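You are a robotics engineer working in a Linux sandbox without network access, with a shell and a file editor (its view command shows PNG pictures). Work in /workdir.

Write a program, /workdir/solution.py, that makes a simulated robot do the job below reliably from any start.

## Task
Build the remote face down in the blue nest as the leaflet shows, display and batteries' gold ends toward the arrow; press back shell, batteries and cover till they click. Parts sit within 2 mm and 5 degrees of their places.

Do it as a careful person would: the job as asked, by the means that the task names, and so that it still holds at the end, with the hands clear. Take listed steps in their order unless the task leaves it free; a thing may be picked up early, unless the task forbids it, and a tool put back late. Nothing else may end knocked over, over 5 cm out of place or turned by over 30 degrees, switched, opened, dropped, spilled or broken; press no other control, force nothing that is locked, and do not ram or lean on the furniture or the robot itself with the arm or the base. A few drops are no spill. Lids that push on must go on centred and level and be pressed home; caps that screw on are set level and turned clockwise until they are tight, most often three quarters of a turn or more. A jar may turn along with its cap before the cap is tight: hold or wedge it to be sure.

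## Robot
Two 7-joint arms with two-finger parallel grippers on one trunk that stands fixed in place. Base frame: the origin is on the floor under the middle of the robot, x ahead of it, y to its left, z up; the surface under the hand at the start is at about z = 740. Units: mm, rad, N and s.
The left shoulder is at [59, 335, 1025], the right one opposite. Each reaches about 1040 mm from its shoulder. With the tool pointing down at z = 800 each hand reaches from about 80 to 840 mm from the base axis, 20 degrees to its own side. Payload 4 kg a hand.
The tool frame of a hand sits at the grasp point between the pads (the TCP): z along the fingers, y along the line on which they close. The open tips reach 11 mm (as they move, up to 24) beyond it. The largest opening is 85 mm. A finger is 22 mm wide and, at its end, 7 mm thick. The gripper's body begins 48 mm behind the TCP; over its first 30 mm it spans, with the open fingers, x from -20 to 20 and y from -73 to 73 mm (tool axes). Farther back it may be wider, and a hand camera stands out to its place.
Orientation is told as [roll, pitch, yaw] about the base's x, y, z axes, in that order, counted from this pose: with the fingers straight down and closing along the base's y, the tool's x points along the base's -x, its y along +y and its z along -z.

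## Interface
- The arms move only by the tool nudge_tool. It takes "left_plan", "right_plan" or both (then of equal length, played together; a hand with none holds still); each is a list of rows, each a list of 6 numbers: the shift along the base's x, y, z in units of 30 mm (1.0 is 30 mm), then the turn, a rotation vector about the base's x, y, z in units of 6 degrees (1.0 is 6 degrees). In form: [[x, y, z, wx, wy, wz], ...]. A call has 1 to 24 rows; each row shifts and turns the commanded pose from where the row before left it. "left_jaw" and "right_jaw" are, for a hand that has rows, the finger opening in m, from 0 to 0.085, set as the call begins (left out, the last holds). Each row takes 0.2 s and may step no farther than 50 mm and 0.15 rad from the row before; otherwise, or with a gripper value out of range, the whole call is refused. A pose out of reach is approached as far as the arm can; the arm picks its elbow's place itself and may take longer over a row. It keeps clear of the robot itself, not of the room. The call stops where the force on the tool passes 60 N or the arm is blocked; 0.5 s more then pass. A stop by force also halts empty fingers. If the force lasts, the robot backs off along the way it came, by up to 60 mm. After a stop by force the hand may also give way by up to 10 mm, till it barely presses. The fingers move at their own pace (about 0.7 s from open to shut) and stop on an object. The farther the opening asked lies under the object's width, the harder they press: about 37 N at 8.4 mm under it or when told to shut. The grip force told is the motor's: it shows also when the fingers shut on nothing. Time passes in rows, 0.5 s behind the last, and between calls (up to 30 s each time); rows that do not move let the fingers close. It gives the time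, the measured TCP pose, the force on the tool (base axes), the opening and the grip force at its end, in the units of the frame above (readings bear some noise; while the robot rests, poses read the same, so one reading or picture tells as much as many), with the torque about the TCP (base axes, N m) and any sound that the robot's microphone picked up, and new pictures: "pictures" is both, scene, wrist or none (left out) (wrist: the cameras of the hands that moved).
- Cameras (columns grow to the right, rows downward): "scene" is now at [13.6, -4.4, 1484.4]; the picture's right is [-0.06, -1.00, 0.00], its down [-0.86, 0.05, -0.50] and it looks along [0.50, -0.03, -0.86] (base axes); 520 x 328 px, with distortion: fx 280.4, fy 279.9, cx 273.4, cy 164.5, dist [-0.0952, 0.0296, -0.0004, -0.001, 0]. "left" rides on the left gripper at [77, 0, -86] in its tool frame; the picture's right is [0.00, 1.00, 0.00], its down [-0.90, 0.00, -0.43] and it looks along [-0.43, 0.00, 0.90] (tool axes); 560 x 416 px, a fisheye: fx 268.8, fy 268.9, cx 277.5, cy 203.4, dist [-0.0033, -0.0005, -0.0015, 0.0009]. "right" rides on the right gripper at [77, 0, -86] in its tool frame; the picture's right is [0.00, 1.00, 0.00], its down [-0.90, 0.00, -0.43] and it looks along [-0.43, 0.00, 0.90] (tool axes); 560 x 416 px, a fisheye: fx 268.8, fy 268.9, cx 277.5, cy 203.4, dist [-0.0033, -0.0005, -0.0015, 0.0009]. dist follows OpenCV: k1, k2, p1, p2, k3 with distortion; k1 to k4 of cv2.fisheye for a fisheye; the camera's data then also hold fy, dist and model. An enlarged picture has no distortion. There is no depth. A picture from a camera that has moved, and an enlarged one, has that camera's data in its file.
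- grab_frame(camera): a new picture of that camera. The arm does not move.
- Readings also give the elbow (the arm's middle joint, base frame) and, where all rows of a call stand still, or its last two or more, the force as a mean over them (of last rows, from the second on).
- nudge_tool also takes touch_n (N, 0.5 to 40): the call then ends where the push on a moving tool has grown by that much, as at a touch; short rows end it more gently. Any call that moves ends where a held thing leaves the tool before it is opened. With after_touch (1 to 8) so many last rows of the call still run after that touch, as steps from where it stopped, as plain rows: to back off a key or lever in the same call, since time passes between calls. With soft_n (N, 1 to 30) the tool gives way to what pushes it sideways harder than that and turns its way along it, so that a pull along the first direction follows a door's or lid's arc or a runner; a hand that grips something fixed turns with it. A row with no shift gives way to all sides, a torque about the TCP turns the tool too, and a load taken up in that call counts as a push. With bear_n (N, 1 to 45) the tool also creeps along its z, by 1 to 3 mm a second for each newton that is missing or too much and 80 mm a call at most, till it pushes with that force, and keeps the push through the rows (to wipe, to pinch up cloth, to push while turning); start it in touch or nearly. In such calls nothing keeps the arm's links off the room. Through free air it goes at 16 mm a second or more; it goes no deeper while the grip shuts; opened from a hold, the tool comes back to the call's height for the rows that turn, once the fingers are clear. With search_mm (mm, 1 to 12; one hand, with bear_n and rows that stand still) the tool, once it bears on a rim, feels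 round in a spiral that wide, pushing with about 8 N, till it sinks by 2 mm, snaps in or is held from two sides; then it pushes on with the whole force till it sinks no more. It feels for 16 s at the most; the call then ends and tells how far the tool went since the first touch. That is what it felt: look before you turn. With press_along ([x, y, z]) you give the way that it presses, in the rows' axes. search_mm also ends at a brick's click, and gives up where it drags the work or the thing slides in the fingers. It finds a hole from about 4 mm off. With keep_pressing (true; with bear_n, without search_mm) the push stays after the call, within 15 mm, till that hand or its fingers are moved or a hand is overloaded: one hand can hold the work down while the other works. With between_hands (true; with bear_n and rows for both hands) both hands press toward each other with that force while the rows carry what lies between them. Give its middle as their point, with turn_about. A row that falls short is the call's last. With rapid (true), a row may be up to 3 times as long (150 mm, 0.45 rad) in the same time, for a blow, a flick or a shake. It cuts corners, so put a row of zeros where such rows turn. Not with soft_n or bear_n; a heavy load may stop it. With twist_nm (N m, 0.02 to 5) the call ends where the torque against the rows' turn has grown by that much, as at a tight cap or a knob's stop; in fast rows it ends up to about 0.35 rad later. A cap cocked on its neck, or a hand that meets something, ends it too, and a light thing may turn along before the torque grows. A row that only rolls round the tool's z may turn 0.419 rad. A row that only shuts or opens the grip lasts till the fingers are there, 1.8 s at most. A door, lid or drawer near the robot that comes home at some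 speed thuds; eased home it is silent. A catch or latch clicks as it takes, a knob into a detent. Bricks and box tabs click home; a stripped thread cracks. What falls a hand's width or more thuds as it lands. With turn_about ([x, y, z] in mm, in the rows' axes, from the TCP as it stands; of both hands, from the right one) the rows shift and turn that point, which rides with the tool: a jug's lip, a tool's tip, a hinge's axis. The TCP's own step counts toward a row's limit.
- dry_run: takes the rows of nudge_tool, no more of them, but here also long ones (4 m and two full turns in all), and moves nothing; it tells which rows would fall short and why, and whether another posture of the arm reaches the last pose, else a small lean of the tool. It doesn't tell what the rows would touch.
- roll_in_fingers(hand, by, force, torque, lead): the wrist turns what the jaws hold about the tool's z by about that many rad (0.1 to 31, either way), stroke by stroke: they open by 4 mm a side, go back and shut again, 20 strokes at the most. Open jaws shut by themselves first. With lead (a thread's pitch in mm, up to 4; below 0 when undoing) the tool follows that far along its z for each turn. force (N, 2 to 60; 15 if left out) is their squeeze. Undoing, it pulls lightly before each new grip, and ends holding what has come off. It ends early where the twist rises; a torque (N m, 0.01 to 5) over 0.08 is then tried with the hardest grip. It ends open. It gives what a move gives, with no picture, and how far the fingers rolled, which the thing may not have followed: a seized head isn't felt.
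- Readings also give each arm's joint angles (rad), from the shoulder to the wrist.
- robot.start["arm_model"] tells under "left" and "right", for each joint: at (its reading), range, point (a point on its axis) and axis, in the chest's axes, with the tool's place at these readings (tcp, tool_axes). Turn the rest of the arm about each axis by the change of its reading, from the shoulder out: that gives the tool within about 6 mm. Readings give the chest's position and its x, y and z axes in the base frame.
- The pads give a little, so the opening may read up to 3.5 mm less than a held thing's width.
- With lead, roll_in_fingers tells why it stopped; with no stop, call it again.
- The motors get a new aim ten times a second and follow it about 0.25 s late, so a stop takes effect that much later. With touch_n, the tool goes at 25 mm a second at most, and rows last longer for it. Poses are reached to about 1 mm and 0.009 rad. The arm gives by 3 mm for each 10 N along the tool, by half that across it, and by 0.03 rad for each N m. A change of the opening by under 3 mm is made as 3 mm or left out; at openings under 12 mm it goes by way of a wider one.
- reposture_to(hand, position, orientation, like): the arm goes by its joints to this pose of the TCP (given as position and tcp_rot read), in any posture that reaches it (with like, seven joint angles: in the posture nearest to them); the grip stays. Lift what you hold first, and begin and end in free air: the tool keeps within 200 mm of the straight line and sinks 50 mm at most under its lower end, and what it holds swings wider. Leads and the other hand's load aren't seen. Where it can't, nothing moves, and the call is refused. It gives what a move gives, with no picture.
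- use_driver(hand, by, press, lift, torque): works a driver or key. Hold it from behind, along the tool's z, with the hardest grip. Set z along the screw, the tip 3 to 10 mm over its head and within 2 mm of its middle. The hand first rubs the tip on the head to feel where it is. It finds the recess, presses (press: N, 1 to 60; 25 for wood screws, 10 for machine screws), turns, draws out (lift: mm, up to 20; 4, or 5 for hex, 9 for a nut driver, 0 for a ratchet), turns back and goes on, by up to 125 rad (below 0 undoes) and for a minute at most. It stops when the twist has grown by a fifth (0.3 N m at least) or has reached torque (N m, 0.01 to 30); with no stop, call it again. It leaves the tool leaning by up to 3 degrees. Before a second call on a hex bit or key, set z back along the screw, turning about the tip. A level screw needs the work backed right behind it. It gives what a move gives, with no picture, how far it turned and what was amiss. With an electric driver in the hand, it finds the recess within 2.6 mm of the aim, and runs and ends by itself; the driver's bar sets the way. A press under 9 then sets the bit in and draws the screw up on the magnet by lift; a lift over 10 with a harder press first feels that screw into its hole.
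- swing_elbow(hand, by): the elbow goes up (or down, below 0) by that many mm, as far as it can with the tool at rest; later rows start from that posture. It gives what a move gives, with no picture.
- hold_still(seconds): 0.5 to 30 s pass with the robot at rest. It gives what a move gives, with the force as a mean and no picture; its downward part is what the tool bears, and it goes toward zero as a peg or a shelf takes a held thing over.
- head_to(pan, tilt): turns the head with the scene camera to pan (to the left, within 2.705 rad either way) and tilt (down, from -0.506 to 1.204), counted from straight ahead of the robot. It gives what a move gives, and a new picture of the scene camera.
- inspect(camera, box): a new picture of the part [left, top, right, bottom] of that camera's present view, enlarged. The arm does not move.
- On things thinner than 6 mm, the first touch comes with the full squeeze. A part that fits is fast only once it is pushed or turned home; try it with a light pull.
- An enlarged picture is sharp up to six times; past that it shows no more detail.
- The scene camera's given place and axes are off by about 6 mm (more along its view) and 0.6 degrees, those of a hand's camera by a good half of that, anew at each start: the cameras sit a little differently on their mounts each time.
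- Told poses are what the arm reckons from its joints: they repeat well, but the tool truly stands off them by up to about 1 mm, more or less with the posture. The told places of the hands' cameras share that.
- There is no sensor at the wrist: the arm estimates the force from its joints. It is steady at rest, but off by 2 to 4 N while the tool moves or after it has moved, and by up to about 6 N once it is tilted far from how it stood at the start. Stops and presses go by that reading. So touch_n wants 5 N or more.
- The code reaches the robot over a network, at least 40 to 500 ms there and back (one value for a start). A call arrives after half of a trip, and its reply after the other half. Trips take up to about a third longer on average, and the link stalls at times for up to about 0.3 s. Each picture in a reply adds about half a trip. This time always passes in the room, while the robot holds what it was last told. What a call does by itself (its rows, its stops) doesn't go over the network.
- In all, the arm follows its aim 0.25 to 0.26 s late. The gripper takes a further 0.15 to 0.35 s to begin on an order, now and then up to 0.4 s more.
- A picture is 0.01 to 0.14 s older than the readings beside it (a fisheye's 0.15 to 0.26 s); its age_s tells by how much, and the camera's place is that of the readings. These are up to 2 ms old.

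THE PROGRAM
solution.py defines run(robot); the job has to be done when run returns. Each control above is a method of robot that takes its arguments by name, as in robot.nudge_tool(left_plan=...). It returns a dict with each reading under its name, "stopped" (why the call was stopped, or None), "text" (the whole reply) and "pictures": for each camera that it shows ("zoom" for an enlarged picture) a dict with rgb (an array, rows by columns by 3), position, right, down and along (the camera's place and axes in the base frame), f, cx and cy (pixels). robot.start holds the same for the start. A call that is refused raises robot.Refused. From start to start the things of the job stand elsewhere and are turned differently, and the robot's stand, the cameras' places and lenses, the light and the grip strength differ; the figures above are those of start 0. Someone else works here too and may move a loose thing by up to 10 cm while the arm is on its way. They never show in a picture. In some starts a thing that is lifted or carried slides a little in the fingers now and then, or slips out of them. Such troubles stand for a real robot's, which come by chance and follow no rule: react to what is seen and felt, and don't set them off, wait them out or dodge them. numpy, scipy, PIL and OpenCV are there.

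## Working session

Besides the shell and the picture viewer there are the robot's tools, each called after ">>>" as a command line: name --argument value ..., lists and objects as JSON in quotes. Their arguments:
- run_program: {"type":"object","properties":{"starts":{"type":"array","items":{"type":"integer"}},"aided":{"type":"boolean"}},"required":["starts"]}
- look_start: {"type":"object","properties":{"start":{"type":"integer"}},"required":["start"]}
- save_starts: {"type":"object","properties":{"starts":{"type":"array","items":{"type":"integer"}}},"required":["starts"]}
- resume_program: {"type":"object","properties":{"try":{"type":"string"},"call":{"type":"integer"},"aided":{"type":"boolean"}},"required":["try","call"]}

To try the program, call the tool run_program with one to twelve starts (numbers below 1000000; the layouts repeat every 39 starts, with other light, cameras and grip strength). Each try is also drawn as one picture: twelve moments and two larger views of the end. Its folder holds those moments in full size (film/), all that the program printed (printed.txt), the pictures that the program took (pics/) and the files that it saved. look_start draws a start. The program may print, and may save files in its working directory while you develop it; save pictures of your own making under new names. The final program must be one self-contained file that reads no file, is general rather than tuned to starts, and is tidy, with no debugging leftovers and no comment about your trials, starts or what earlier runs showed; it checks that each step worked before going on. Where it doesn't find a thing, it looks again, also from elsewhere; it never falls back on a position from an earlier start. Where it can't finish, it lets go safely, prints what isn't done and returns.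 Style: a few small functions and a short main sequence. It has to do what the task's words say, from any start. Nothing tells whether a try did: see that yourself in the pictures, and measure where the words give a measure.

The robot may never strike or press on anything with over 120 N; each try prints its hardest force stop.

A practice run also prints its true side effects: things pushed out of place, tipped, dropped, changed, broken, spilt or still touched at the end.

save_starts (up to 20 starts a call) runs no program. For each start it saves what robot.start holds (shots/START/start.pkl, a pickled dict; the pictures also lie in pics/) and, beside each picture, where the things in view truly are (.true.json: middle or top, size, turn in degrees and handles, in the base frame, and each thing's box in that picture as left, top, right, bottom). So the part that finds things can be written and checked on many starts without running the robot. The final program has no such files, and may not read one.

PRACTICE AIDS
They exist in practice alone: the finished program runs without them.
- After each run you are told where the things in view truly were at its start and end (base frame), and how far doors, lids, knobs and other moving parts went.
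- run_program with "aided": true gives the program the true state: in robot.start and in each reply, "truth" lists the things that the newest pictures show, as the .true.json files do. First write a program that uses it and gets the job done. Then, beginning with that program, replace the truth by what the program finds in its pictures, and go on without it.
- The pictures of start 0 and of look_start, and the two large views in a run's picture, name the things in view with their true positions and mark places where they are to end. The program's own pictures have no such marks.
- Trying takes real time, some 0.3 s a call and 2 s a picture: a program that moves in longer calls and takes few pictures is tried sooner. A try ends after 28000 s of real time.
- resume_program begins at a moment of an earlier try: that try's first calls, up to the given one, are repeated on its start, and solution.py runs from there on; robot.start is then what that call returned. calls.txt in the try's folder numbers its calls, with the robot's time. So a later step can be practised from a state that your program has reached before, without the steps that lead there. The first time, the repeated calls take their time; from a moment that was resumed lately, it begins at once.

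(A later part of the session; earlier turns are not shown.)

```bash
cd /workdir && cat src/1_shapes.py && cat dev/aid.py dev/e_gap.py dev/e_step.py
```

```text
"""Builds the remote control in the blue nest, in the order of the leaflet.

Lengths are in mm, angles in degrees, poses are 4 x 4 matrices in the base frame. A part's frame has x toward the
end that goes to the arrow, z up and its origin in the middle of its underside. A hand's frame sits at the TCP, with
z up along the gripper, y along the closing line and the camera toward -x.
"""
from contextlib import suppress
from dataclasses import dataclass, field, replace
from functools import cached_property
from itertools import product

import cv2
import numpy as np
from numpy.linalg import inv, norm
from scipy.spatial.transform import Rotation

TABLE = 740.0
LEAFLET_SLOPE = 0.51    # it leans back by that much for each mm of its height

# ---------------------------------------------------------------- poses


def pose(x=0.0, y=0.0, z=0.0, yaw=0.0, pitch=0.0, roll=0.0):
    T = np.eye(4)
    T[:3, :3] = Rotation.from_euler('xyz', [roll, pitch, yaw], degrees=True).as_matrix()
    T[:3, 3] = x, y, z
    return T


def six(T):
    """The arguments of pose() that give T."""
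    return np.r_[T[:3, 3], Rotation.from_matrix(T[:3, :3]).as_euler('xyz', degrees=True)[::-1]]


def carried(T, points):
    return np.asarray(points, float) @ T[:3, :3].T + T[:3, 3]


def raised(T, by):
    return pose(z=by) @ T


def tilt(T):
    return np.degrees(np.arccos(np.clip(T[2, 2], -1, 1)))


def tip(opening):
    """How far the fingertips reach below the TCP."""
    return 57.5 * np.cos(np.arcsin((opening - 11) / 115)) - 33.0


# ---------------------------------------------------------------- the parts, as seen from above
# An edge sample is x, y, lower z, upper z, the outward normal's x and y, and how the inside differs from the outside.
ANY, LIGHT, DARK, RED, GREEN, GOLD = range(6)
CONTRASTS = np.array([(0, 0, 0), (1, 1, 1), (-1, -1, -1), (3, -3, 0), (-3, 3, 0), (1.5, 1.5, -3)]) / 3


def line(a, b, low, high, shade, step=3.0):
    a, b = np.array(a, float), np.array(b, float)
    count = max(1, round(norm(b - a) / step))
    dx, dy = (b - a) / norm(b - a)
    return [(*(a + (b - a) * (i + 0.5) / count), low, high, dy, -dx, shade) for i in range(count)]


def rect(x0, x1, y0, y1, low, high, shade, corner=0.7, step=3.0):
    (x0, x1), (y0, y1) = sorted((x0, x1)), sorted((y0, y1))
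    cx, cy = min(corner, (x1 - x0) / 4), min(corner, (y1 - y0) / 4)
    sides = (((x0 + cx, y0), (x1 - cx, y0)), ((x1, y0 + cy), (x1, y1 - cy)),
             ((x1 - cx, y1), (x0 + cx, y1)), ((x0, y1 - cy), (x0, y0 + cy)))
    return [s for a, b in sides if norm(np.subtract(a, b)) > 1.5 for s in line(a, b, low, high, shade, step)]


def disc(x, y, radius, low, high, shade, count=8):
    turns = np.arange(count) * 2 * np.pi / count
    return [(x + radius * c, y + radius * s, low, high, c, s, shade) for c, s in zip(np.cos(turns), np.sin(turns))]


def hole(samples):
    return [(x, y, low, high, -nx, -ny, shade) for x, y, low, high, nx, ny, shade in samples]


def spots(xs, ys, z):
    return [(x, y, z) for x, y in product(xs, ys)]


def nest_edges():
    found = rect(-94.6, 94.6, -44.7, 44.7, -12, -2.7, ANY, 3, 4)
    for a, b, c in (((87.3, -8.5), (94, 0), (87.3, 8.5)), ((11.8, -43.2), (41, -37), (11.8, -30.8))):
        found += line(a, b, -2, -2, GOLD, 2) + line(b, c, -2, -2, GOLD, 2) + line(c, a, -2, -2, GOLD, 2)
    return found


def front_edges():
    found = rect(-76.55, 76.55, -25.3, 25.3, 0, 4.6, LIGHT, 6, 4)
    keys = [(26.83, 64.15, -15.2, 15.2), (5.03, 18.11, -6.54, 6.54)]
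    for side in (1, -1):
        keys += [(5.03, 18.11, 10.87 * side, 19.46 * side), (-8.3, -1.5, 1.2 * side, 16.75 * side)]
    keys += [(x - 3.2, x + 3.2, y - 5.47, y + 5.47) for x in (-18.39, -29.19, -39.99) for y in (-12.76, 0, 12.76)]
    return found + [s for key in keys for s in hole(rect(*key, 2, 2, LIGHT, 1, 4))]


def keypad_edges():
    rows = [(24.7, (-15.18, 0, 15.18)), (8.2, (-9, 9))] + [(x, (-12.78, 0, 12.78)) for x in (-5.3, -16.1, -26.9)]
    dots = [s for x, ys in rows for y in ys for s in disc(x, y, 1.93, 6, 6, DARK)]
    return dots + rect(-33.3, 33.7, -21.25, 21.25, 4, 6, ANY, 4)


def component_edges(step):
    found = rect(23.54, 35.66, -6.06, 6.06, 1.2, 2.7, ANY, 1, step) + disc(4.56, 0, 4, 1.2, 12.1, ANY, 16 // step)
    return found + [s for side in (1, -1) for s in rect(-56.7, -49.6, 9 * side, 15 * side, 1.3, 1.3, ANY, 0.7, step)]


def display_edges(frame, foil):
    return (rect(-22, 22, -19, 19, 2, 4.5, frame, 2) + rect(-13.95, 19.15, -16, 16, 4.5, 4.5, foil, 1, 2)
            + rect(-21, -15.95, -15, 15, 4.5, 4.5, RED, 0.7, 2))


def board_edges():
    holes = [s for side in (1, -1) for s in hole(disc(-62.4, 12.9 * side, 1.95, 0, 1.2, ANY))]
    return rect(-69.5, 65.45, -21.45, 21.45, 0, 1.2, ANY, 1) + component_edges(2) + holes


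def back_edges():
    found = [(x, y, 0, 16.2 if x > -10 else 10.4, *rest) for x, y, _, _, *rest in
             rect(-76.5, 76.5, -25.3, 25.3, 0, 0, LIGHT, 6, 4)]
    for side in (1, -1):
        found += hole(rect(-68.66, -23.28, 6.28 * side, 17.66 * side, 10.6, 10.6, LIGHT, 3, 4))
    found += rect(-63.45, -62.15, -4.16, 4.16, 10.6, 10.6, DARK, 0.5, 2)
    found += rect(-29.99, -28.69, -4.16, 4.16, 10.6, 10.6, DARK, 0.5, 2)
    found += rect(-33.5, -25.18, -0.65, 0.65, 10.6, 10.6, DARK, 0.5, 2)
    return found + rect(12.1, 48, -16, 16, 16.8, 16.8, ANY, 1, 4)


def window_edges(half, height, bevel):
    found = []
    for side in (1, -1):
        found += line((half * side, -8 * side), (half * side, 8 * side), 0, height, RED, 1.5)
        found += line(((half - 1) * side, 9 * side), ((1 - half) * side, 9 * side), bevel, height - bevel, RED, half / 8)
    return found


def battery_edges():
    found = []
    for a, b, shade in ((-21, -8, GREEN), (6, 9.5, GREEN), (11.5, 18.5, GOLD)):
        found += line((a, -5.2), (b, -5.2), 0, 0, shade, 1.2) + line((b, 5.2), (a, 5.2), 0, 0, shade, 1.2)
    for turn in np.radians(np.linspace(-50, 50, 9)):
        y, z = 5.2 * np.sin(turn), 5.2 * np.cos(turn)
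        found += [(11.15, y, z, z, -1, 0, GOLD), (20.7, y, z, z, 1, 0, GOLD), (-21.2, y, z, z, -1, 0, GREEN)]
    return found


def both_sides(*boxes):
    return [box for x0, x1, y0, y1, top in boxes for box in ((x0, x1, y0, y1, top), (x0, x1, -y1, -y0, top))]


def across(width, xs, y=0.0, yaws=(0, 180)):
    return [(x, y, yaw, width) for x, yaw in product(xs, yaws)]


@dataclass(eq=False)
class Shape:
    """size: half length, half width, height. colours: points on it by the colour that they have.
    grips: x, y, yaw and width. hold: from the best to the highest level of the fingertips in a grip.
    boxes: its bulk, each from x to x, from y to y and up to a top.
    sway and bob: how far from level, and from the height at which it is thought to be, it is likely to lie.
    hollow: how far other things may reach into it from below. least: the score from which a sighting counts.
    twin: it looks and fits the same after half a turn. rolls: it is a cylinder about x, with its origin on the axis."""
    size: tuple
    edges: list
    colours: dict = field(default_factory=dict)
    grips: list = ()
    hold: tuple = (0, 0)
    boxes: list = ()
    sway: float = 10.0
    bob: float = 5.0
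    hollow: float = 0.0
    least: float = 0.42
    twin: bool = False
    rolls: bool = False

    def __post_init__(self):
        length, width, height = self.size
        self.edges = np.array(self.edges, float)
        self.boxes = np.array(self.boxes if len(self.boxes) else [(-length, length, -width, width, height)], float)
        self.underside = np.array(spots(*(np.linspace(-half, half, 3 + int(half / 2)) for half in (length, width)),
                                        -height if self.rolls else 0))


NEST = Shape(
    (94.6, 44.7, 4), nest_edges(),
    {'blue': spots(range(-80, 81, 20), (-30, 0, 30), -2), 'gold': [(90, 0, -2), (17, -37, -2), (24, -37, -2)]},
    boxes=both_sides((-94.6, 94.6, 0, 44.7, -2), (-73, 73, 21.6, 25.2, 0), (78, 85.6, 10.7, 19.2, 4),
                     (-85.6, -78, 10.7, 19.2, 4), (49, 66.8, 26.8, 34.4, 4), (-66.8, -49, 26.8, 34.4, 4)))
FRONT = Shape(
    (76.55, 25.3, 4.6), front_edges(), {'white': spots((-70, -62, -54, 22, 70), (-17, 0, 17), 2) + spots((35, 55), (-20, 20), 2)},
    across(50.6, (0, -12, 12, -24, 24, -36, 36, -55, 55)), (0.3, 1.1),
    both_sides((-76.5, 76.5, 0, 25.3, 2), (-76.5, 76.5, 23.6, 25.3, 4.6), (-76.5, -74.8, 0, 25.3, 4.6), (69, 76.5, 0, 25.3, 4.6),
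               (44, 54, 21.7, 23.6, 8.4), (-61, -51, 21.7, 23.6, 8.4), (-66, -60.5, 10, 16, 8.4)))
RIM = Shape(FRONT.size, rect(-76.55, 76.55, -25.3, 25.3, 0, 4.6, LIGHT, 6, 2))
DISPLAY = Shape(
    (22, 19, 4.5), display_edges(ANY, ANY), {'orange': spots([-18.5], range(-12, 13, 4), 4.5)},
    across(38, (-14, -10, 0, 10)) + across(44, [0], 0, (90, -90)), (0.3, 1.3))
KEYPAD = Shape(
    (33.5, 21.25, 6), keypad_edges(), {'grey': spots((-21.5, -10.7, 1.5, 16), (-16, -6, 6, 16), 6)},
    across(42.5, (0, -10, 10, -20, 20)) + [grip for y in (0, -10, 10) for grip in across(67, [0], y, (90, -90))], (0.7, 2.3))
WINDOW = Shape(
    (2, 9, 11), window_edges(2, 11, 0), {'red': spots([0], range(-6, 7, 3), 11)},
    across(18, [0]), (4, 6.5), sway=1.5, twin=True)
FALLEN_WINDOW = Shape(
    (5.5, 9, 4), window_edges(5.5, 4, 0.8), {'red': spots((-3, 3), (-6, 0, 6), 3)},
    [(2.5, 0, 0, 18), (-2.5, 0, 180, 18)], (0.2, 0.8), sway=1.5, twin=True)
WINDOWS = WINDOW, FALLEN_WINDOW
BOARD = Shape(
    (69.5, 21.45, 1.2), board_edges(), {'green': spots((-42, -28, -14, 16, 44, 58), (-16, 8, 16), 1.2)},
    across(8, [4.56], 0, range(0, 360, 20)), (4.5, 7.5),
    [(-69.5, 69, -21.45, 21.45, 1.2), (0.5, 8.6, -4, 4, 12.1), (23.5, 35.7, -6, 6, 2.7)])
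BACK = Shape(
    (76.5, 25.3, 16.8), back_edges(), {'white': spots((-3, 6, 55, 68), (-16, 0, 16), 16.8) + spots((-72, -55, -40, -18), [0], 10.6)},
    across(50.6, (6, -6, 18, -18, 30, -30)), (3, 6.5), [(-76.5, 76.5, -25.3, 25.3, 10.6), (-12.8, 76.5, -25.3, 25.3, 16.8)], hollow=4)
BATTERY = Shape(
    (22.25, 5.25, 5.25), battery_edges(), {'gold': spots((15, 19), [0], 2), 'green': spots((-16, -4, 8), [0], 2)},
    across(10.5, (0, -12, 12, -18.5, 18.5)), (-3, -1.2), sway=2, rolls=True)
COVER = Shape(
    (31.3, 25.05, 6.2), rect(-31.3, 31.3, -25.05, 25.05, 0, 5.6, LIGHT, 6, 2),
    {'white': spots((-25, -8, 8, 25), (-19, 0, 19), 6.2), 'other': spots((-38, 38), (-15, 0, 15), 3) + spots((-20, 0, 20), (-32, 32), 3)},
    across(50.1, (0, -10, 10, -18, 18)) + [grip for y in (0, -12, 12) for grip in across(62.6, [0], y, (90, -90))], (0.5, 2.3),
    hollow=4, least=0.7, twin=True)

# In their seats these parts look different, as their outlines run close to their neighbours'.
IN_PLACE = {
    DISPLAY: replace(DISPLAY, edges=display_edges(DARK, LIGHT), bob=2, sway=3),
    WINDOW: replace(WINDOW, edges=rect(-1.9, 1.9, -8.9, 8.9, 11, 11, ANY, 1, 0.8), bob=0.3),
    BOARD: replace(BOARD, edges=component_edges(1)),
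    COVER: replace(COVER, edges=rect(-31.3, 31.3, -25.05, 25.05, 5.6, 5.6, LIGHT, 6, 2), colours={}, bob=1, sway=1, least=0.42)}

# What is fixed round the nest, in its frame: table, trays, screw tabs, battery cradles, rests, bin and walls.
FIXTURES = np.array(
    [*NEST.boxes, (-900, 900, -900, 900, -12)]
    + both_sides((-92.5, 92.5, 104, 329, -8), (-11, 11, 45, 67, -7), (-11, 11, 82, 104, -7), (-11, 11, 329, 351, -7))
    + [(-54, -42, y + side - 1.2, y + side + 1.2, 4.7) for y in (-215.7, -290.7) for side in (-6.9, 6.9)]
    + [(-65.5, 65.5, 111, 159, 0), (-80, -20, 197, 233, 0), (33, 67, 202, 228, 0), (-55, 55, 281, 307, 0),
       (24.5, 75.5, -240, -190, 0), (44, 56, -298.5, -285.5, 0), (155, 400, 380, 560, 125)]
    + both_sides((-900, 900, 612, 900, 900)))
np.set_printoptions(suppress=True, linewidth=220, precision=1)
import pickle
PICS = []
def arms(robot):
    out = []
    for n in ('left', 'right'):
        a = Arm.__new__(Arm); a.clicks, a.awry = 0, False; a.robot, a.name, a.side = robot, n, 1 if n == 'left' else -1
        a.shoulder = np.array([60.0, 330.0 * a.side, 1025.0]); a.read(robot.hold_still(seconds=0.5)); a.aim = a.pose; a.camera_error = np.eye(4)
        a.lens = robot.grab_frame(camera=n)['pictures'][n]; out.append(a)
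    return out
def truths(robot, cams=('scene', 'left')):
    return {x['name']: x for c in cams for x in robot.grab_frame(camera=c)['truth']}
def tp(t): return pose(*t['centre'][:2], t['foot_top_z'][0], t['yaw'] + 90)
def say(robot, tag, a, r, host):
    t = truths(robot)
    rel = six(inv(tp(t[host])) @ tp(t['display']))[[0, 1, 3]].round() if host in t and 'display' in t else None
    print(tag, 'F', r[a.name + '_wrist_force'], 'w', a.opening, a.pose[:3, 3], 'rel', rel, [(t[n]['foot_top_z'], t[n]['tilt']) for n in ('display', host) if n in t], (r['stopped'] or '')[30:60])
    return t
def shot(a, p, size, tag):
    PICS.append(dict(rgb=a.look(np.array(p, float), size).rgb, tag=tag)); pickle.dump(PICS, open('log.pkl', 'wb'))
def take(a, H, w, sq=8):
    a.move(cruising(a.aim), cruising(H), raised(H, 15), opening=w + 7, rest=2)
    a.move(raised(H, -0.5), step=3, touch_n=7); a.move(opening=w - sq, rest=5)
def put(a, H, w):
    a.move(raised(a.aim, 10), step=4); a.move(cruising(a.aim), cruising(H), raised(H, 18), rest=2)
    a.move(raised(H, -3), step=2, touch_n=6); a.move(opening=w + 6, rest=4); a.move(raised(a.aim, 50), step=10)
def bring(robot, a, host, G, w, goal):
    for i in range(3):
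        try:
            take(a, tp(truths(robot)[host]) @ G, w); print('grip', a.opening)
            return put(a, goal @ G, w)
        except Setback as e:
            print(e); a.move(raised(a.aim, 40), opening=w + 7)
import time
def run(robot):
    L, R = arms(robot)
    robot.head_to(pan=0, tilt=1.1)
    t = truths(robot)
    host = min(('front shell', 'circuit board'), key=lambda n: norm(np.subtract(t[n]['centre'], t['display']['centre'])) if n in t else 999)
    b1 = max([x for x in robot.grab_frame(camera='scene')['truth'] if x['name'] == 'small battery'], key=lambda x: x['centre'][1])['centre']
    N = pose(b1[0] + 48, b1[1] + 215.7, TABLE)
    rel = inv(tp(t[host])) @ tp(t['display']); s = np.sign(rel[1, 3]); half = 25.3 if host == 'front shell' else 21.45
    goal = N @ pose(-94 - half - 13, SIDE * 74.4, 0.7, -90 * s) @ pose(-rel[0, 3])
    G, w = (pose(30, 0, tip(50.6) + 0.3), 50.6) if half > 25 else (pose(4.56, 0, 5 + tip(8)), 8)
    if not L.reaches(goal @ G) or not L.reaches(tp(t[host]) @ G): G = G @ pose(yaw=180)
    bring(robot, L, host, G, w, goal)
    t = say(robot, 'placed', L, L.move(rest=2), host)
    D = tp(t['display']); c = carried(D, spots((-22, 22), (-19, 19), 0)); c = c[c[:, 0].argmin()]
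    H = pose(c[0] - 8.7, D[1, 3], TABLE + tip(0), 90)
    L.move(raised(H, 30), opening=0, rest=3); shot(L, D[:3, 3], 140, 'before')
    L.move(raised(H, 12), step=6, rest=2); L.move(raised(H, 12), rest=2)
    say(robot, 'touch', L, L.move(raised(H, -6), step=2, touch_n=6), host)
    say(robot, 'meet', L, L.move(pose(30, 0, 0.3) @ L.aim, step=3, touch_n=12), host)
    for i in range(ROUNDS):
        t0 = time.time()
        r = L.read(robot.nudge_tool(left_plan=[[0] * 6] * 20, bear_n=45, press_along=[1, 0, -0.4], keep_pressing=True)); say(robot, 'bear', L, r, host)
        for k in range(2):
            r = L.read(robot.hold_still(seconds=30))
        say(robot, f'hold {time.time() - t0:.0f}', L, r, host)
        if i % 2 == 0: shot(L, D[:3, 3], 140, 'pushing')
    L.aim = L.pose
    L.move(pose(-3) @ L.aim, raised(pose(-3) @ L.aim, 40), step=3, rest=3, touch_n=40); shot(L, D[:3, 3], 140, 'after'); say(robot, 'end', L, L.move(rest=2), host)
SIDE, ROUNDS = 1, 5
def run(robot):
    L, R = arms(robot); host = 'front shell'
    L.move(raised(L.aim, 25), step=10)
    for name, n, along, turn, lean in (('narrow', (0, -1), 8, 0, 0), ('flat', (0, -1), 8, 90, 0), ('narrow lean', (0, -1), 8, 0, 20), ('narrow short', (-1, 0), -6, 0, 0)):
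        t = truths(robot); D = tp(t['display']); D[2, 3] = TABLE
        out = np.array([*n, 0.0]); tang = np.array([-abs(n[1]), abs(n[0]), 0.0])
        E = carried(D, out * [22, 19, 0] + tang * along); d = -D[:3, :3] @ out
        yaw = np.degrees(np.arctan2(d[1], d[0]))
        F = pose(*E, yaw)
        H = F @ pose(-2) @ pose(pitch=-lean if lean < 0 else lean) @ pose(-(7.5 if turn else 11), 0, tip(0), turn)
        if not L.reaches(H): H = H @ pose(yaw=180)
        print(name, six(H).round(1))
        L.move(raised(L.aim, 15), raised(H, 25), raised(H, 10), opening=0, step=20, rest=2); L.move(raised(H, 10), rest=2)
        r = L.move(raised(H, -6), step=2, touch_n=6); z0 = L.pose[2, 3]; p0 = L.pose[:3, 3].copy()
        aim = raised(L.pose, -4.5)
        for i in range(24):
            goal = pose(*d * 2 * i) @ aim
            rows = L.rows([goal], 2) + [[0] * 6] * 2
            r = L.read(robot.nudge_tool(left_plan=rows)); L.aim = goal
            f = np.array(r['left_wrist_force'])
            print(f'  {2*i} s {(L.pose[:3,3]-p0) @ d:.1f} z {L.pose[2,3]:.1f} F {-f @ d:.0f} side {f @ np.cross([0,0,1],d):.0f} {f[2]:.0f}', end=' |')
            if r['stopped'] or -f @ d > 42 or L.pose[2, 3] > z0 + 1.5: break
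        print()
        if -f @ d > 42:
            for k in range(2):
                r = L.read(robot.hold_still(seconds=15)); say(robot, 'hold', L, r, host)
        if r['stopped']: L.aim = L.pose
        back = pose(*-d * 3) @ L.pose
        robot.nudge_tool(left_plan=L.rows([back, raised(back, 20)], 4)); L.aim = raised(back, 20); say(robot, 'end', L, L.move(rest=2), host)
```

```bash
cd /workdir && ls runs | tail -20 && ls runs/048_start16 && cat runs/048_start16/printed.txt | cut -c1-1400
```

```text
041_start26
041_start27
041_start35
041_start36
041_start37
041_start38
042_start0
042_start14
042_start16
042_start23
042_start32
042_start7
042_start8
043_start8
044_start7
045_start8
046_start16
047_start16
048_start16
tmp
calls.txt
film
film.png
pics
printed.txt
solution.py
narrow [492.  165.1 764.2  49.    0.    0. ]
  0 s 0.1 z 765.8 F -0 side 3 8 |  2 s 0.4 z 765.9 F 1 side 3 11 |  4 s 1.8 z 766.1 F 2 side 1 10 |  6 s 5.5 z 766.1 F 1 side 1 10 |  8 s 5.6 z 766.1 F 3 side 1 10 |  10 s 7.6 z 766.1 F 3 side -0 10 |  12 s 8.8 z 765.9 F 4 side -0 10 |  14 s 10.0 z 766.0 F 5 side 1 10 |  16 s 10.9 z 765.8 F 7 side -1 10 |  18 s 11.1 z 765.9 F 8 side -1 9 |  20 s 11.3 z 765.9 F 11 side -2 9 |  22 s 11.3 z 765.9 F 14 side -0 10 |  24 s 11.5 z 765.9 F 17 side -1 10 |  26 s 11.8 z 766.0 F 19 side -0 13 |  28 s 11.9 z 766.0 F 22 side -1 13 |  30 s 12.0 z 766.0 F 23 side -1 13 |  32 s 12.1 z 766.1 F 27 side -0 14 |  34 s 12.2 z 766.1 F 29 side 0 14 |  36 s 12.4 z 765.8 F 31 side -1 14 |  38 s 12.4 z 765.8 F 34 side -1 14 |  40 s 12.7 z 765.9 F 37 side -0 15 |  42 s 12.7 z 765.9 F 39 side -0 15 |  44 s 12.9 z 765.9 F 42 side -1 15 |  46 s 12.9 z 766.2 F 43 side 0 15 |
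hold F [-27.7, -33.2, 15.1] w 0.0 [502.1 172.5 766.2] rel [-20.  24.  51.] [([740.0, 745.0], 0), ([740.0, 749.0], 1)] 
hold F [-27.4, -33.4, 14.9] w 0.0 [502.5 172.3 766. ] rel [-20.  24.  51.] [([740.0, 745.0], 0), ([740.0, 749.0], 1)] 
end F [1.3, 1.0, 0.1] w 0.0 [500.8 169.3 786.1] rel [-20.  24.  52.] [([740.0, 745.0], 0), ([740.0, 749.0], 1)] 
flat [503.1 170.5 764.2 142.    0.    0. ]
  0 s 0.1 z 766.1 F -2 side 2 8 |  2 s 0.4 z 766.1 F 1 side 2 10 |  4 s 1.3 z 766.1 F 3 side 1 9 |  6 s 1.5 z 766.1 F 5 side 1 11 |  8 s 4.2 z 765.8 F 4 side 1 10 |  10 s 4.4 z 765.8 F 5 side 0 9 |  12 s 4.8 z 765.8 F 8 side 0 9 |  14 s 5.4 z 765.7 F 10 side 1 9 |  16 s 5.7 z 765.7 F 12 side 1 10 |  18 s 6.3 z 766.0 F 15 side 1 10 |  20 s 6.5 z 765.9 F 16 side 1 10 |  22 s 6.8 z 765.9 F 18 side 1 11 |  24 s 7.0 z 766.1 F 20 side 1 11 |  26 s 7.3 z 766.1 F 22 side 1 11 |  28 s 8.2 z 766.5 F 25 side -0 13 |  30 s 28.5 z 768.4 F 2 side 0 12 |
end F [-0.4, 1.1, 0.2] w 0.0 [519.2 190.9 787.8] rel [-21.  23.  52.] [([740.0, 745.0], 0), ([740.0, 749.0], 1)] 
narrow lean [504.7 174.4 766.5  53.   20.   -0. ]
  0 s 0.1 z 767.9 F -1 side 3 8 |  2 s 0.2 z 767.9 F 2 side 2 8 |  4 s 1.7 z 768.1 F 3 side 1 7 |  6 s 2.2 z 768.1 F 5 side 2 7 |  8 s 3.0 z 768.0 F 7 side 2 10 |  10 s 3.4 z 767.9 F 8 side 2 10 |  12 s 3.6 z 767.9 F 11 side 1 8 |  14 s 3.7 z 768.0 F 13 side 1 8 |  16 s 3.8 z 768.0 F 16 side 0 8 |  18 s 4.0 z 767.9 F 18 side 1 8 |  20 s 4.1 z 767.9 F 20 side 0 8 |  22 s 4.2 z 767.9 F 22 side 0 8 |  24 s 4.3 z 767.9 F 24 side -0 9 |  26 s 4.3 z 768.1 F 26 side -0 9 |  28 s 4.4 z 768.1 F 29 side 1 10 |  30 s 4.5 z 768.1 F 31 side 1 10 |  32 s 4.7 z 768.1 F 33 side 0 10 |  34 s 4.7 z 768.1 F 35 side 1 12 |  36 s 4.9 z 768.1 F 38 side 0 12 |  38 s 5.3 z 767.9 F 40 side 0 12 |  40 s 5.4 z 767.9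 F 42 side 1 12 |
hold F [-25.7, -33.7, 12.3] w 0.0 [508.8 178.2 768. ] rel [-21.  23.  52.] [([740.0, 745.0], 0), ([740.0, 749.0], 1)] 
hold F [-25.8, -33.7, 12.4] w 0.0 [508.8 178.2 768. ] rel [-21.  23.  52.] [([740.0, 745.0], 0), ([740.0, 749.0], 1)] 
end F [-0.8, 0.1, -0.9] w 0.0 [506.9 176.  788.1] rel [-20.  23.  52.] [([740.0, 745.0], 0), ([740.0, 749.0], 1)] 
narrow short [495.4 204.3 764.2 143.    0.    0. ]
  0 s 0.1 z 765.9 F 2 side 1 9 |  2 s 0.8 z 765.8 F 4 side 1 9 |  4 s 2.0 z 765.8 F 6 side -0 13 |  6 s 3.6 z 765.8 F 7 side 1 12 |  8 s 4.1 z 765.6 F 8 side 0 11 |  10 s 4.3 z 765.6 F 11 side -1 12 |  12 s 4.7 z 765.6 F 13 side -1 13 |  14 s 5.0 z 765.8 F 17 side -2 14 |  16 s 5.4 z 765.8 F 19 side -2 15 |  18 s 5.8 z 765.7 F 22 side -3 16 |  20 s 6.0 z 765.7 F 24 side -3 17 |  22 s 6.2 z 765.8 F 27 side -4 18 |  24 s 6.4 z 765.8 F 30 side -3 19 |  26 s 6.5 z 765.8 F 34 side -4 23 |  28 s 6.8 z 766.1 F 36 side -4 24 |  30 s 7.0 z 766.2 F 37 side -3 24 |  32 s 7.2 z 766.2 F 39 side -1 24 |  34 s 7.4 z 766.2 F 40 side 0 24 |  36 s 7.4 z 766.2 F 42 side 2 24 |  38 s 7.7 z 766.2 F 42 side 3 23 |  40 s 7.8 z 766.2 F 43 side 4 23 |
hold F [-31.6, 28.3, 22.9] w 0.0 [501.3 197.5 766.2] rel [-20.  25.  54.] [([740.0, 744.0], 0), ([740.0, 749.0], 1)] 
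hold F [-31.4, 27.0, 23.0] w 0.0 [502.  196.7 766.1] rel [-21.  26.  56.] [([740.0, 744.0], 0), ([740.0, 749.0], 1)] 
end F [0.1, 0.4, -0.4] w 0.0 [499.6 198.8 786. ] rel [-21.  26.  56.] [([740.0, 745.0], 0), ([740.0, 749.0], 1)] 
```

```bash
cd /workdir && cat src/2_vision.py && cat src/9_debug.py
```

```text
# ---------------------------------------------------------------- seeing


def soft(value, low, high):
    return np.clip((value - low) / (high - low), 0, 1)


def sample(image, pixels):
    return cv2.remap(image, pixels.astype(np.float32), None, cv2.INTER_LINEAR, borderMode=cv2.BORDER_REPLICATE)


class View:
    """An enlarged picture, with the camera that took it and, for a hand's camera, the arm."""

    def __init__(self, picture, arm=None):
        self.arm, self.rgb = arm, picture['rgb']
        self.focal, self.centre = picture['f'], np.array([picture['cx'], picture['cy']])
        self.told = camera_pose(picture)
        self.smooth = cv2.GaussianBlur(self.rgb.astype(np.float32) + 8, (0, 0), 1.0)
        self.light = np.log(self.smooth)
        self.clear = np.pad(np.ones(np.subtract(self.rgb.shape[:2], 10), np.uint8), 5)
        if arm:
            self.hand, self.opening = arm.pose, arm.opening

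    @property
    def camera(self):
        return self.told @ self.arm.camera_error if self.arm else self.told

    def pixels(self, points):
        seen = carried(inv(self.camera), points)
        return self.centre + self.focal * seen[..., :2] / np.maximum(seen[..., 2:], 1)

    def shows(self, points):
        """Which points lie in the picture and not behind the gripper or a blanked thing."""
        column, row = np.moveaxis(self.pixels(points).clip(0, np.array(self.clear.shape[::-1]) - 1).astype(int), -1, 0)
        clear = self.clear[row, column] > 0
        if self.arm:
            eye = carried(inv(self.hand), self.camera[:3, 3])
            ray = carried(inv(self.hand), points) - eye
            for x in (-12, 12):
                share = (x - eye[0]) / np.maximum(ray[..., 0], 1e-3)
                gap, z = self.opening / 2 - abs(eye[1] + share * ray[..., 1]), eye[2] + share * ray[..., 2]
                clear &= (share > 1) | (z < -tip(self.opening) - 1) | (gap > np.where(z > 15, min(8, self.opening / 8), 0.7)) & (z < 42)
        return clear

    def blank(self, shape, T):
        """Leaves out what lies behind a thing from now on."""
        length, width, height = np.add(shape.size, 1)
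        corners = product((-length, length), (-width, width), (shape.underside[0, 2], height))
        cv2.fillConvexPoly(self.clear, cv2.convexHull(self.pixels(carried(T, list(corners))).astype(np.int32)), 0)

    @cached_property
    def tints(self):
        """Red and blue against green, and lightness, all counted from the table's."""
        red, green, blue = np.moveaxis(self.light, 2, 0)
        tints = np.dstack([red - green, blue - green, (red + green + blue) / 3])
        table = tints[(abs(tints[..., 0] + 0.18) < 0.1) & (abs(tints[..., 1] + 0.1) < 0.07)]
        return tints - (np.median(table, 0) if len(table) > 3000 else [-0.18, -0.1, np.median(tints[..., 2])])


def camera_pose(picture):
    left, _, right = np.linalg.svd(np.column_stack([picture['right'], picture['down'], picture['along']]))
    T = pose(*picture['position'])
    T[:3, :3] = left @ right
    return T


def colour_share(tints, colour):
    """From 0 to 1, how surely the tints are of that colour."""
    red, blue, light = np.moveaxis(tints, -1, 0)
    tests = {
        'other': lambda: 1 - tests['white'](),
        'white': lambda: soft(np.hypot(red - 0.15, blue - 0.1), 0.11, 0.06) * soft(light, -0.3, 0.1),
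        'grey': lambda: soft(np.hypot(red - 0.09, blue - 0.16), 0.1, 0.05) * soft(light, -0.3, -0.05),
        'blue': lambda: soft(blue - red, 0.25, 0.45) * soft(blue, 0.2, 0.3),
        'green': lambda: soft(red + blue, -0.05, -0.25) * soft(red, 0.1, 0),
        'gold': lambda: soft(red - blue, 0.4, 0.7) * soft(2 * red + 1.6 * blue, 0.1, -0.1),
        'orange': lambda: soft(red - blue, 0.3, 0.55) * soft(red, 0.3, 0.4) * soft(2 * red + 1.6 * blue, 0, 0.2),
        'red': lambda: soft(red, 0.3, 0.55) * soft(blue, -0.1, 0.05)}
    return tests[colour]().astype(np.float32)


def outline(shape, T, eye):
    """The edge samples as they stand out for an eye: points and tangents in the part's frame, and shades.
    Where a side shows as so thin a strip that its two edges cannot be told apart, they are left out."""
    eye = carried(inv(T), eye)
    roll = pose(roll=np.degrees(np.arctan2(-eye[1], eye[2])) if shape.rolls else 0)[:3, :3]
    eye = eye @ roll
    x, y, low, high, nx, ny, shade = shape.edges.T
    strip = (nx * (eye[0] - x) + ny * (eye[1] - y)) * (high - low) / eye[2]
    plain = (strip < 0.3) | (strip > 1.1) | (shade >= RED)
    points, tangents = np.c_[x, y, np.where(strip > 0, low, high)], np.c_[-ny, nx, 0 * nx]
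    return points[plain] @ roll.T, tangents[plain] @ roll.T, shade[plain].astype(int)


def peak(curves, merit):
    """For each curve, the place and height of its summit of most merit; the height is 0 where it has none."""
    before, here, after = curves[:, :-2], curves[:, 1:-1], curves[:, 2:]
    merit = merit[:, 1:-1] * (here >= before) * (here >= after)
    best = np.arange(len(curves)), merit.argmax(1)
    before, here, after = before[best], here[best], after[best]
    return best[1] + 1 + np.clip((before - after) / np.minimum(before - 2 * here + after, -1e-6) / 2, -0.5, 0.5), here * (merit[best] > 0)


def match(view, shape, T, reach):
    """Seeks each edge sample within reach of where T puts it. Gives the samples in view, the pixels at which they
    were found, their normals per mm and how clear they were."""
    points, tangents, shade = outline(shape, T, view.camera[:3, 3])
    shown = view.shows(carried(T, points))
    if shown.sum() < 3:
        return np.zeros((0, 3)), np.zeros((0, 2)), np.zeros((0, 2)), np.zeros(0)
    points, tangents, shade = points[shown], tangents[shown], shade[shown]
    pixels = view.pixels(carried(T, points))
    along = view.pixels(carried(T, points + tangents)) - pixels
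    along /= norm(along, axis=1, keepdims=True)
    inward = np.c_[along[:, 1], -along[:, 0]]
    scale = view.focal / carried(inv(view.camera) @ T, points)[:, 2].clip(20)
    span = int(reach * np.median(scale)) + 4
    steps = np.arange(-span, span + 1)
    tracks = pixels[:, None] + inward[:, None] * steps[:, None]
    profile = sum(sample(view.smooth, tracks + aside * along[:, None]) for aside in (-1.5, 0, 1.5)) / 3
    slope = np.gradient(np.log(profile), axis=1)
    strength = np.where(shade[:, None] == ANY, norm(slope, axis=2) / 1.5, (slope * CONTRASTS[shade, None]).sum(2))
    rough, height = peak(strength, np.sqrt(strength.clip(0, 0.15)) * np.exp(-(steps / span) ** 2))
    steep = norm(np.gradient(profile, axis=1), axis=2)
    near = (abs(steps + span - rough[:, None]) < 0.7 * scale[:, None] + 1) * steep
    fine, found = peak(steep, near)
    shift = np.where(found > 0, fine, rough) - span
    return points, pixels + inward * shift[:, None], inward / scale[:, None], soft(height, 0.008, 0.03)


def misses(view, T, matched):
    """By how many mm the samples miss the edges that were found."""
    points, pixels, normals, _ = matched
    return ((view.pixels(carried(T, points)) - pixels) * normals).sum(1)


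def solve(errors, weights, start, doubt, slack):
    """Least squares that ignores errors far beyond slack, with a pull of the unknowns toward 0 within doubt."""
    x, doubt = np.array(start, float), np.array(doubt, float)
    now = errors(x)
    slopes = np.column_stack([(errors(x + step) - now) / 0.01 for step in np.eye(len(x)) * 0.01])
    for widen in (4, 2, 1, 1):
        trust = weights / (1 + (now / slack / widen) ** 2) / (slack + 0.25) ** 2
        step = -np.linalg.solve((slopes.T * trust) @ slopes + np.diag(doubt ** -2.0), (slopes.T * trust) @ now + x / doubt ** 2)
        x, now = x + step, now + slopes @ step
    return x


def fit(views, shape, guess, reaches, doubt, shift=(0, 0)):
    """The pose that lays the shape's edges on those in the views, and the share of them that then agree."""
    x = np.r_[shift, 0, 0, 0, 0]
    for reach in reaches:
        matches = [match(view, shape, guess @ pose(*x), reach) for view in views]

        def errors(x):
            T = guess @ pose(*x)
            return np.concatenate([misses(view, T, matched) for view, matched in zip(views, matches)])
        weights = np.concatenate([matched[3] for matched in matches])
        x = solve(errors, weights, x, doubt, reach / 3)
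    agree = weights * soft(abs(errors(x)), 0.7, 0.35)
    return guess @ pose(*x), agree.sum() / max(len(agree), len(shape.edges) / 2)


def best_fit(views, shape, guess, doubt):
    """The best of several fits round the guess, since a single one may catch on a neighbouring edge."""
    fits = [fit(views, shape, guess, (1.2, 0.7, 0.5), doubt, shift) for shift in product((0, 1.3, -1.3), repeat=2)]
    return max(fits + [fit(views, shape, guess, (4, 3, 2, 1.2, 0.7, 0.5), doubt)], key=lambda found: found[1])


def calibrate(arm, views, nest):
    """Finds how the hand's camera sits on its mount from several views of the nest. Gives the nest's pose."""
    x, seen = np.zeros(9), [fit([view], NEST, nest, (10, 6, 3, 1.5, 0.8), (9, 9, 5, 5, 1, 1))[0] for view in views]

    def errors(x):
        arm.camera_error = pose(*x[:6])
        return np.concatenate([misses(view, nest @ pose(x[6], x[7], 0, x[8]), matched) for view, matched in zip(views, matches)])
    for reach in (0.8, 1.5, 0.8, 0.5):
        matches = [match(view, NEST, T, reach) for view, T in zip(views, seen)]
        x = solve(errors, np.concatenate([matched[3] for matched in matches]), x, (4, 4, 4, 0.5, 0.5, 0.5, 20, 20, 9), reach)
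        errors(x)
        seen = [nest @ pose(x[6], x[7], 0, x[8])] * len(views)
    return seen[0]


def colour_score(views, shape, T):
    """How well the colours at T are those of the shape."""
    scores = []
    for colour, points in shape.colours.items():
        points = carried(T, points)
        shares = [colour_share(sample(view.tints, view.pixels(points)[None])[0], colour)[view.shows(points)] for view in views]
        scores.append(max(share.sum() / len(points) for share in shares))
    return np.prod(scores)


class Plan:
    """A view redrawn from straight above at 1 mm a pixel, with how strongly edges run in each of 16 directions."""
    HALF, LEVEL = 330, TABLE + 11

    def __init__(self, view, allowed):
        self.view = view
        ray = view.camera[:3, :3] @ [*(np.array(view.rgb.shape[1::-1]) / 2 - view.centre) / view.focal, 1]
        self.corner = (view.camera[:3, 3] + ray * (self.LEVEL - view.camera[2, 3]) / ray[2])[:2] - self.HALF
        cells = np.moveaxis(np.mgrid[:2 * self.HALF, :2 * self.HALF], 0, 2)
        points = np.dstack([cells + self.corner, np.full(cells.shape[:2], self.LEVEL)])
        pixels, self.shown = view.pixels(points), view.shows(points)
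        self.allowed = self.shown & allowed(view.camera[:3, 3], points)
        self.tints = sample(view.tints, pixels)
        light = sample(view.light, pixels)
        slope = np.stack([cv2.Sobel(light, -1, 0, 1), cv2.Sobel(light, -1, 1, 0)], -1) / 8
        steepest = np.take_along_axis(slope, norm(slope, axis=3).argmax(2)[..., None, None], 2)[:, :, 0]
        self.edges = np.stack([self.directions(slope.mean(2), False), self.directions(steepest, True)])

    def directions(self, slope, either_way):
        size = norm(slope, axis=2)
        clear, layers = soft(size, 0.015, 0.06) * self.shown, []
        for turn in np.arange(16) * np.pi / 8:
            facing = -(slope @ np.float32([np.cos(turn), np.sin(turn)])) / (size + 1e-6)
            layer = clear * soft(abs(facing) if either_way else facing, 0.8, 0.96)
            layers.append(cv2.GaussianBlur(cv2.dilate(np.uint8(255 * layer), np.ones((3, 3))), (0, 0), 1.0))
        return np.stack(layers)

    def search(self, shape, count=3):
        """The likeliest level poses of the shape, with their scores."""
        size = 2 * self.HALF
        shares = {colour: cv2.blur(colour_share(self.tints, colour) * self.allowed, (3, 3)) for colour in shape.colours}
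        main, anchor = next(iter(shape.colours.items()))
        anchor = np.mean(anchor, 0)[:2]
        blot = max(3, int(np.ptp(shape.colours[main], axis=0).min(initial=99, where=[True, True, False])))
        cells = 2 * np.argwhere(cv2.blur(shares[main], (blot, blot))[::2, ::2] > 0.3)
        if not len(cells):
            return []
        cells = cells[::1 + len(cells) // 8000] @ [size, 1]
        edges = shape.edges[::1 + len(shape.edges) // 100]
        yaws = np.arange(0, 180 if shape.twin else 360, np.clip(250 / max(shape.size[:2]), 4, 10))
        scores = np.zeros((len(yaws), len(cells)))
        for score, yaw in zip(scores, yaws):
            turn = pose(yaw=yaw)[:2, :2]

            def taken(image, points, layers=0):
                offsets = np.round((points[:, :2] - anchor) @ turn.T).astype(int) @ [size, 1] + layers * size * size
                return image.ravel().take(cells[:, None] + offsets, mode='clip').mean(1)
            facing = np.degrees(np.arctan2(edges[:, 5], edges[:, 4])) + yaw + 180 * (edges[:, 6] == DARK)
            layers = np.round(facing / 22.5).astype(int) % 16 + 16 * ~np.isin(edges[:, 6], (LIGHT, DARK))
            score += taken(self.edges, edges, layers) / 255
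            score += sum(taken(shares[c], np.array(p)) for c, p in shape.colours.items()) / len(shares) / 2
        found = []
        for _ in range(count):
            i, j = np.unravel_index(scores.argmax(), scores.shape)
            at = pose(*(self.corner + divmod(cells[j], size)), self.LEVEL - shape.edges[:, 3].mean(), yaws[i])
            found.append((scores[i, j], at @ pose(*-anchor)))
            near = np.hypot(cells // size - cells[j] // size, cells % size - cells[j] % size) < 12
            scores[np.ix_(abs((yaws - yaws[i] + 180) % 360 - 180) < 30, near)] = 0
        return found


def candidates(plans, shape):
    """Poses at which the plans' views may show the shape, with their scores, the best first."""
    views, found = [plan.view for plan in plans], []
    hits = sorted(((score, T, plan.view) for plan in plans for score, T in plan.search(shape)), key=lambda hit: -hit[0])
    for _, T, view in hits[:12]:
        ray = T[:3, 3] - view.camera[:3, 3]
        near = [v for v in views if v.shows(carried(T, shape.edges[:, :3])).mean() > 0.5] or [view]
        guesses = [pose(*ray * (TABLE + height - T[2, 3]) / ray[2]) @ T for height in (1, 7, 13, 19)]
        T, agreement = max((fit(near, shape, guess, (4, 3, 2, 1.2, 0.7), (5, 5, 4, 8, shape.sway, shape.sway)) for guess in guesses), key=lambda f: f[1])
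        if TABLE - 6 < T[2, 3] < TABLE + 42 and tilt(T) < 40:
            found.append((agreement * (0.3 + 0.7 * colour_score(near, shape, T)), T))
    return sorted(found, key=lambda f: -f[0])


# ================= DEBUG (not part of the final program)
import pickle, traceback, time as _time, sys as _sys
np.set_printoptions(suppress=True, linewidth=220, precision=2)
import io
_out, _print = io.StringIO(), print
def print(*a): _print(*a, file=_out)
LOG, TAG, B, MOVES = [], ['start'], [None], []
def _rel(T):
    b = B[0]
    return six(inv(b.nest) @ T).round(1) if b and b.nest is not None and T is not None else None
_read = Arm.read
def _read2(self, reply):
    self.reply = reply
    return _read(self, reply)
Arm.read = _read2
_look = Arm.look
def _look2(self, target, size):
    v = _look(self, target, size)
    v.index = len(LOG)
    LOG.append(dict(rgb=v.rgb, f=v.focal, cx=v.centre[0], cy=v.centre[1], position=v.told[:3, 3], right=v.told[:3, 0], down=v.told[:3, 1], along=v.told[:3, 2],
                    tag=' '.join(TAG[-2:]), hand=self.name, H=v.hand, jaw=v.opening, truth=self.reply.get('truth'), fits=[], cal=self.camera_error))
    return v
Arm.look = _look2
_move = Arm.move
def _move2(self, *g, **k):
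    try:
        return _move(self, *g, **k)
    finally:
        r = self.reply; h = self.name
        MOVES.append((h, self.pose, r[h + '_elbow'], r[h + '_joint angles'], B[0].nest if B[0] else None))
        heard = [l for l in r['text'].split('\n') if 'heard' in l]
        if r['stopped'] or heard or 'touch_n' in k or 'bear_n' in k or (not g and 'opening' in k) or (g and norm(g[-1][:3, 3] - self.pose[:3, 3]) > 2):
            print(f"      mv {h[0]} t{r['time']:.0f}", _rel(self.pose), 'miss', (self.pose[:3, 3] - g[-1][:3, 3]).round(1) if g else '', 'F', r[h + '_wrist_force'], 'w', r[h + '_grip_width'], r[h + '_finger_force'], (r['stopped'] or '')[:90 if 'search_mm' not in k else 400], heard or '', r['text'][:300].replace(chr(10), '|') if 'bear_n' in k else '')
Arm.move = _move2
_rep = Arm.unfold
def _rep2(self):
    _rep(self); print('      unfold', self.name, six(self.pose).round(), self.reply[self.name + '_joint angles'], self.reply['stopped'])
Arm.unfold = _rep2
_fit = fit
NAMES = {id(v): k for k, v in list(globals().items()) if isinstance(v, Shape)}
NAMES.update({id(v): NAMES[id(k)] for k, v in IN_PLACE.items()})
def fit(views, shape, guess, *a, **k):
    T, q = _fit(views, shape, guess, *a, **k)
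    who = _sys._getframe(1).f_code.co_name
    if who == 'measure_grip': NAMES[id(shape)] = NAMES[id(B[0].held[0].shape)]
    if who not in ('<genexpr>', '<listcomp>', 'candidates', 'calibrate', 'best_fit'): _note(who, views, shape, guess, T, q)
    return T, q
def _note(who, views, shape, guess, T, q):
    for v in views:
        if hasattr(v, 'index'): LOG[v.index]['fits'].append((who, NAMES.get(id(shape)), T, q, guess))
    print(f"      fit {who} {NAMES.get(id(shape))} {[getattr(v, 'index', -1) for v in views]} q{q:.2f}", _rel(T), 'd', six(inv(guess) @ T).round(1))
_best_fit = best_fit
def best_fit(views, shape, guess, *a):
    T, q = _best_fit(views, shape, guess, *a)
    _note(_sys._getframe(1).f_code.co_name, views, shape, guess, T, q)
    return T, q
def _wrap(name):
    f = globals()[name]
    def g(*a, **k):
        part = next((x for x in a if isinstance(x, Part)), None)
        if isinstance(a[0], Bench): B[0] = a[0]
        gr = next((x for x in a if isinstance(x, Grasp)), None)
        print('  ' * (len(TAG) - 1) + name, part.name if part else '', (gr.arm.name, six(gr.hand).round(1), gr.width, round(gr.cost, 1)) if gr else '')
        TAG.append(name + (' ' + part.name.split()[0] if part else ''))
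        try:
            return f(*a, **k)
        finally:
            TAG.pop()
            b = B[0]
            if name == 'locate' and part.pose is not None:
                off = b.offset(part, part.pose)
                print('      =>', part.name, NAMES[id(part.shape)], _rel(part.pose), ('off %s' % off.round(1)) if norm(off[:2]) < 30 else '')
            if name == 'take_stock' and b.nest is not None:
                print('nest', six(b.nest), 'leaflet', _rel(b.leaflet), [six(arm.camera_error) for arm in b.arms])
                for p in b.parts: print('   ', p.name, NAMES[id(p.shape)], _rel(p.pose))
    globals()[name] = g
for _n in ('take_stock', 'measure_nest', 'survey', 'locate', 'pick', 'insert', 'set_aside', 'press', 'pull_apart', 'stand_up', 'coax', 'untangle'):
    if _n in globals(): _wrap(_n)
_run = run
def run(robot):
    try:
        _run(robot)
    except Exception:
        traceback.print_exc(file=_out)
    finally:
        for z in LOG: z['rgb'] = cv2.imencode('.jpg', np.ascontiguousarray(z['rgb']), [1, 97])[1]
        pickle.dump(LOG, open('log.pkl', 'wb'))
        pickle.dump(MOVES, open('moves.pkl', 'wb'))
        b = B[0]
        if b: pickle.dump(dict(nest=b.nest, leaflet=b.leaflet, cal=[a.camera_error for a in b.arms], parts=[(NAMES[id(p.shape)], p.pose) for p in b.parts]), open('state.pkl', 'wb'))
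        print('cpu', round(_time.process_time()), 'MB', __import__('resource').getrusage(0).ru_maxrss // 1024, 'pictures', len(LOG), 'done', [p.name for p in b.parts if p.done] if b else None)
        open('dbg.txt', 'w').write(_out.getvalue())
        _print(_out.getvalue().splitlines()[-2][:60])
```

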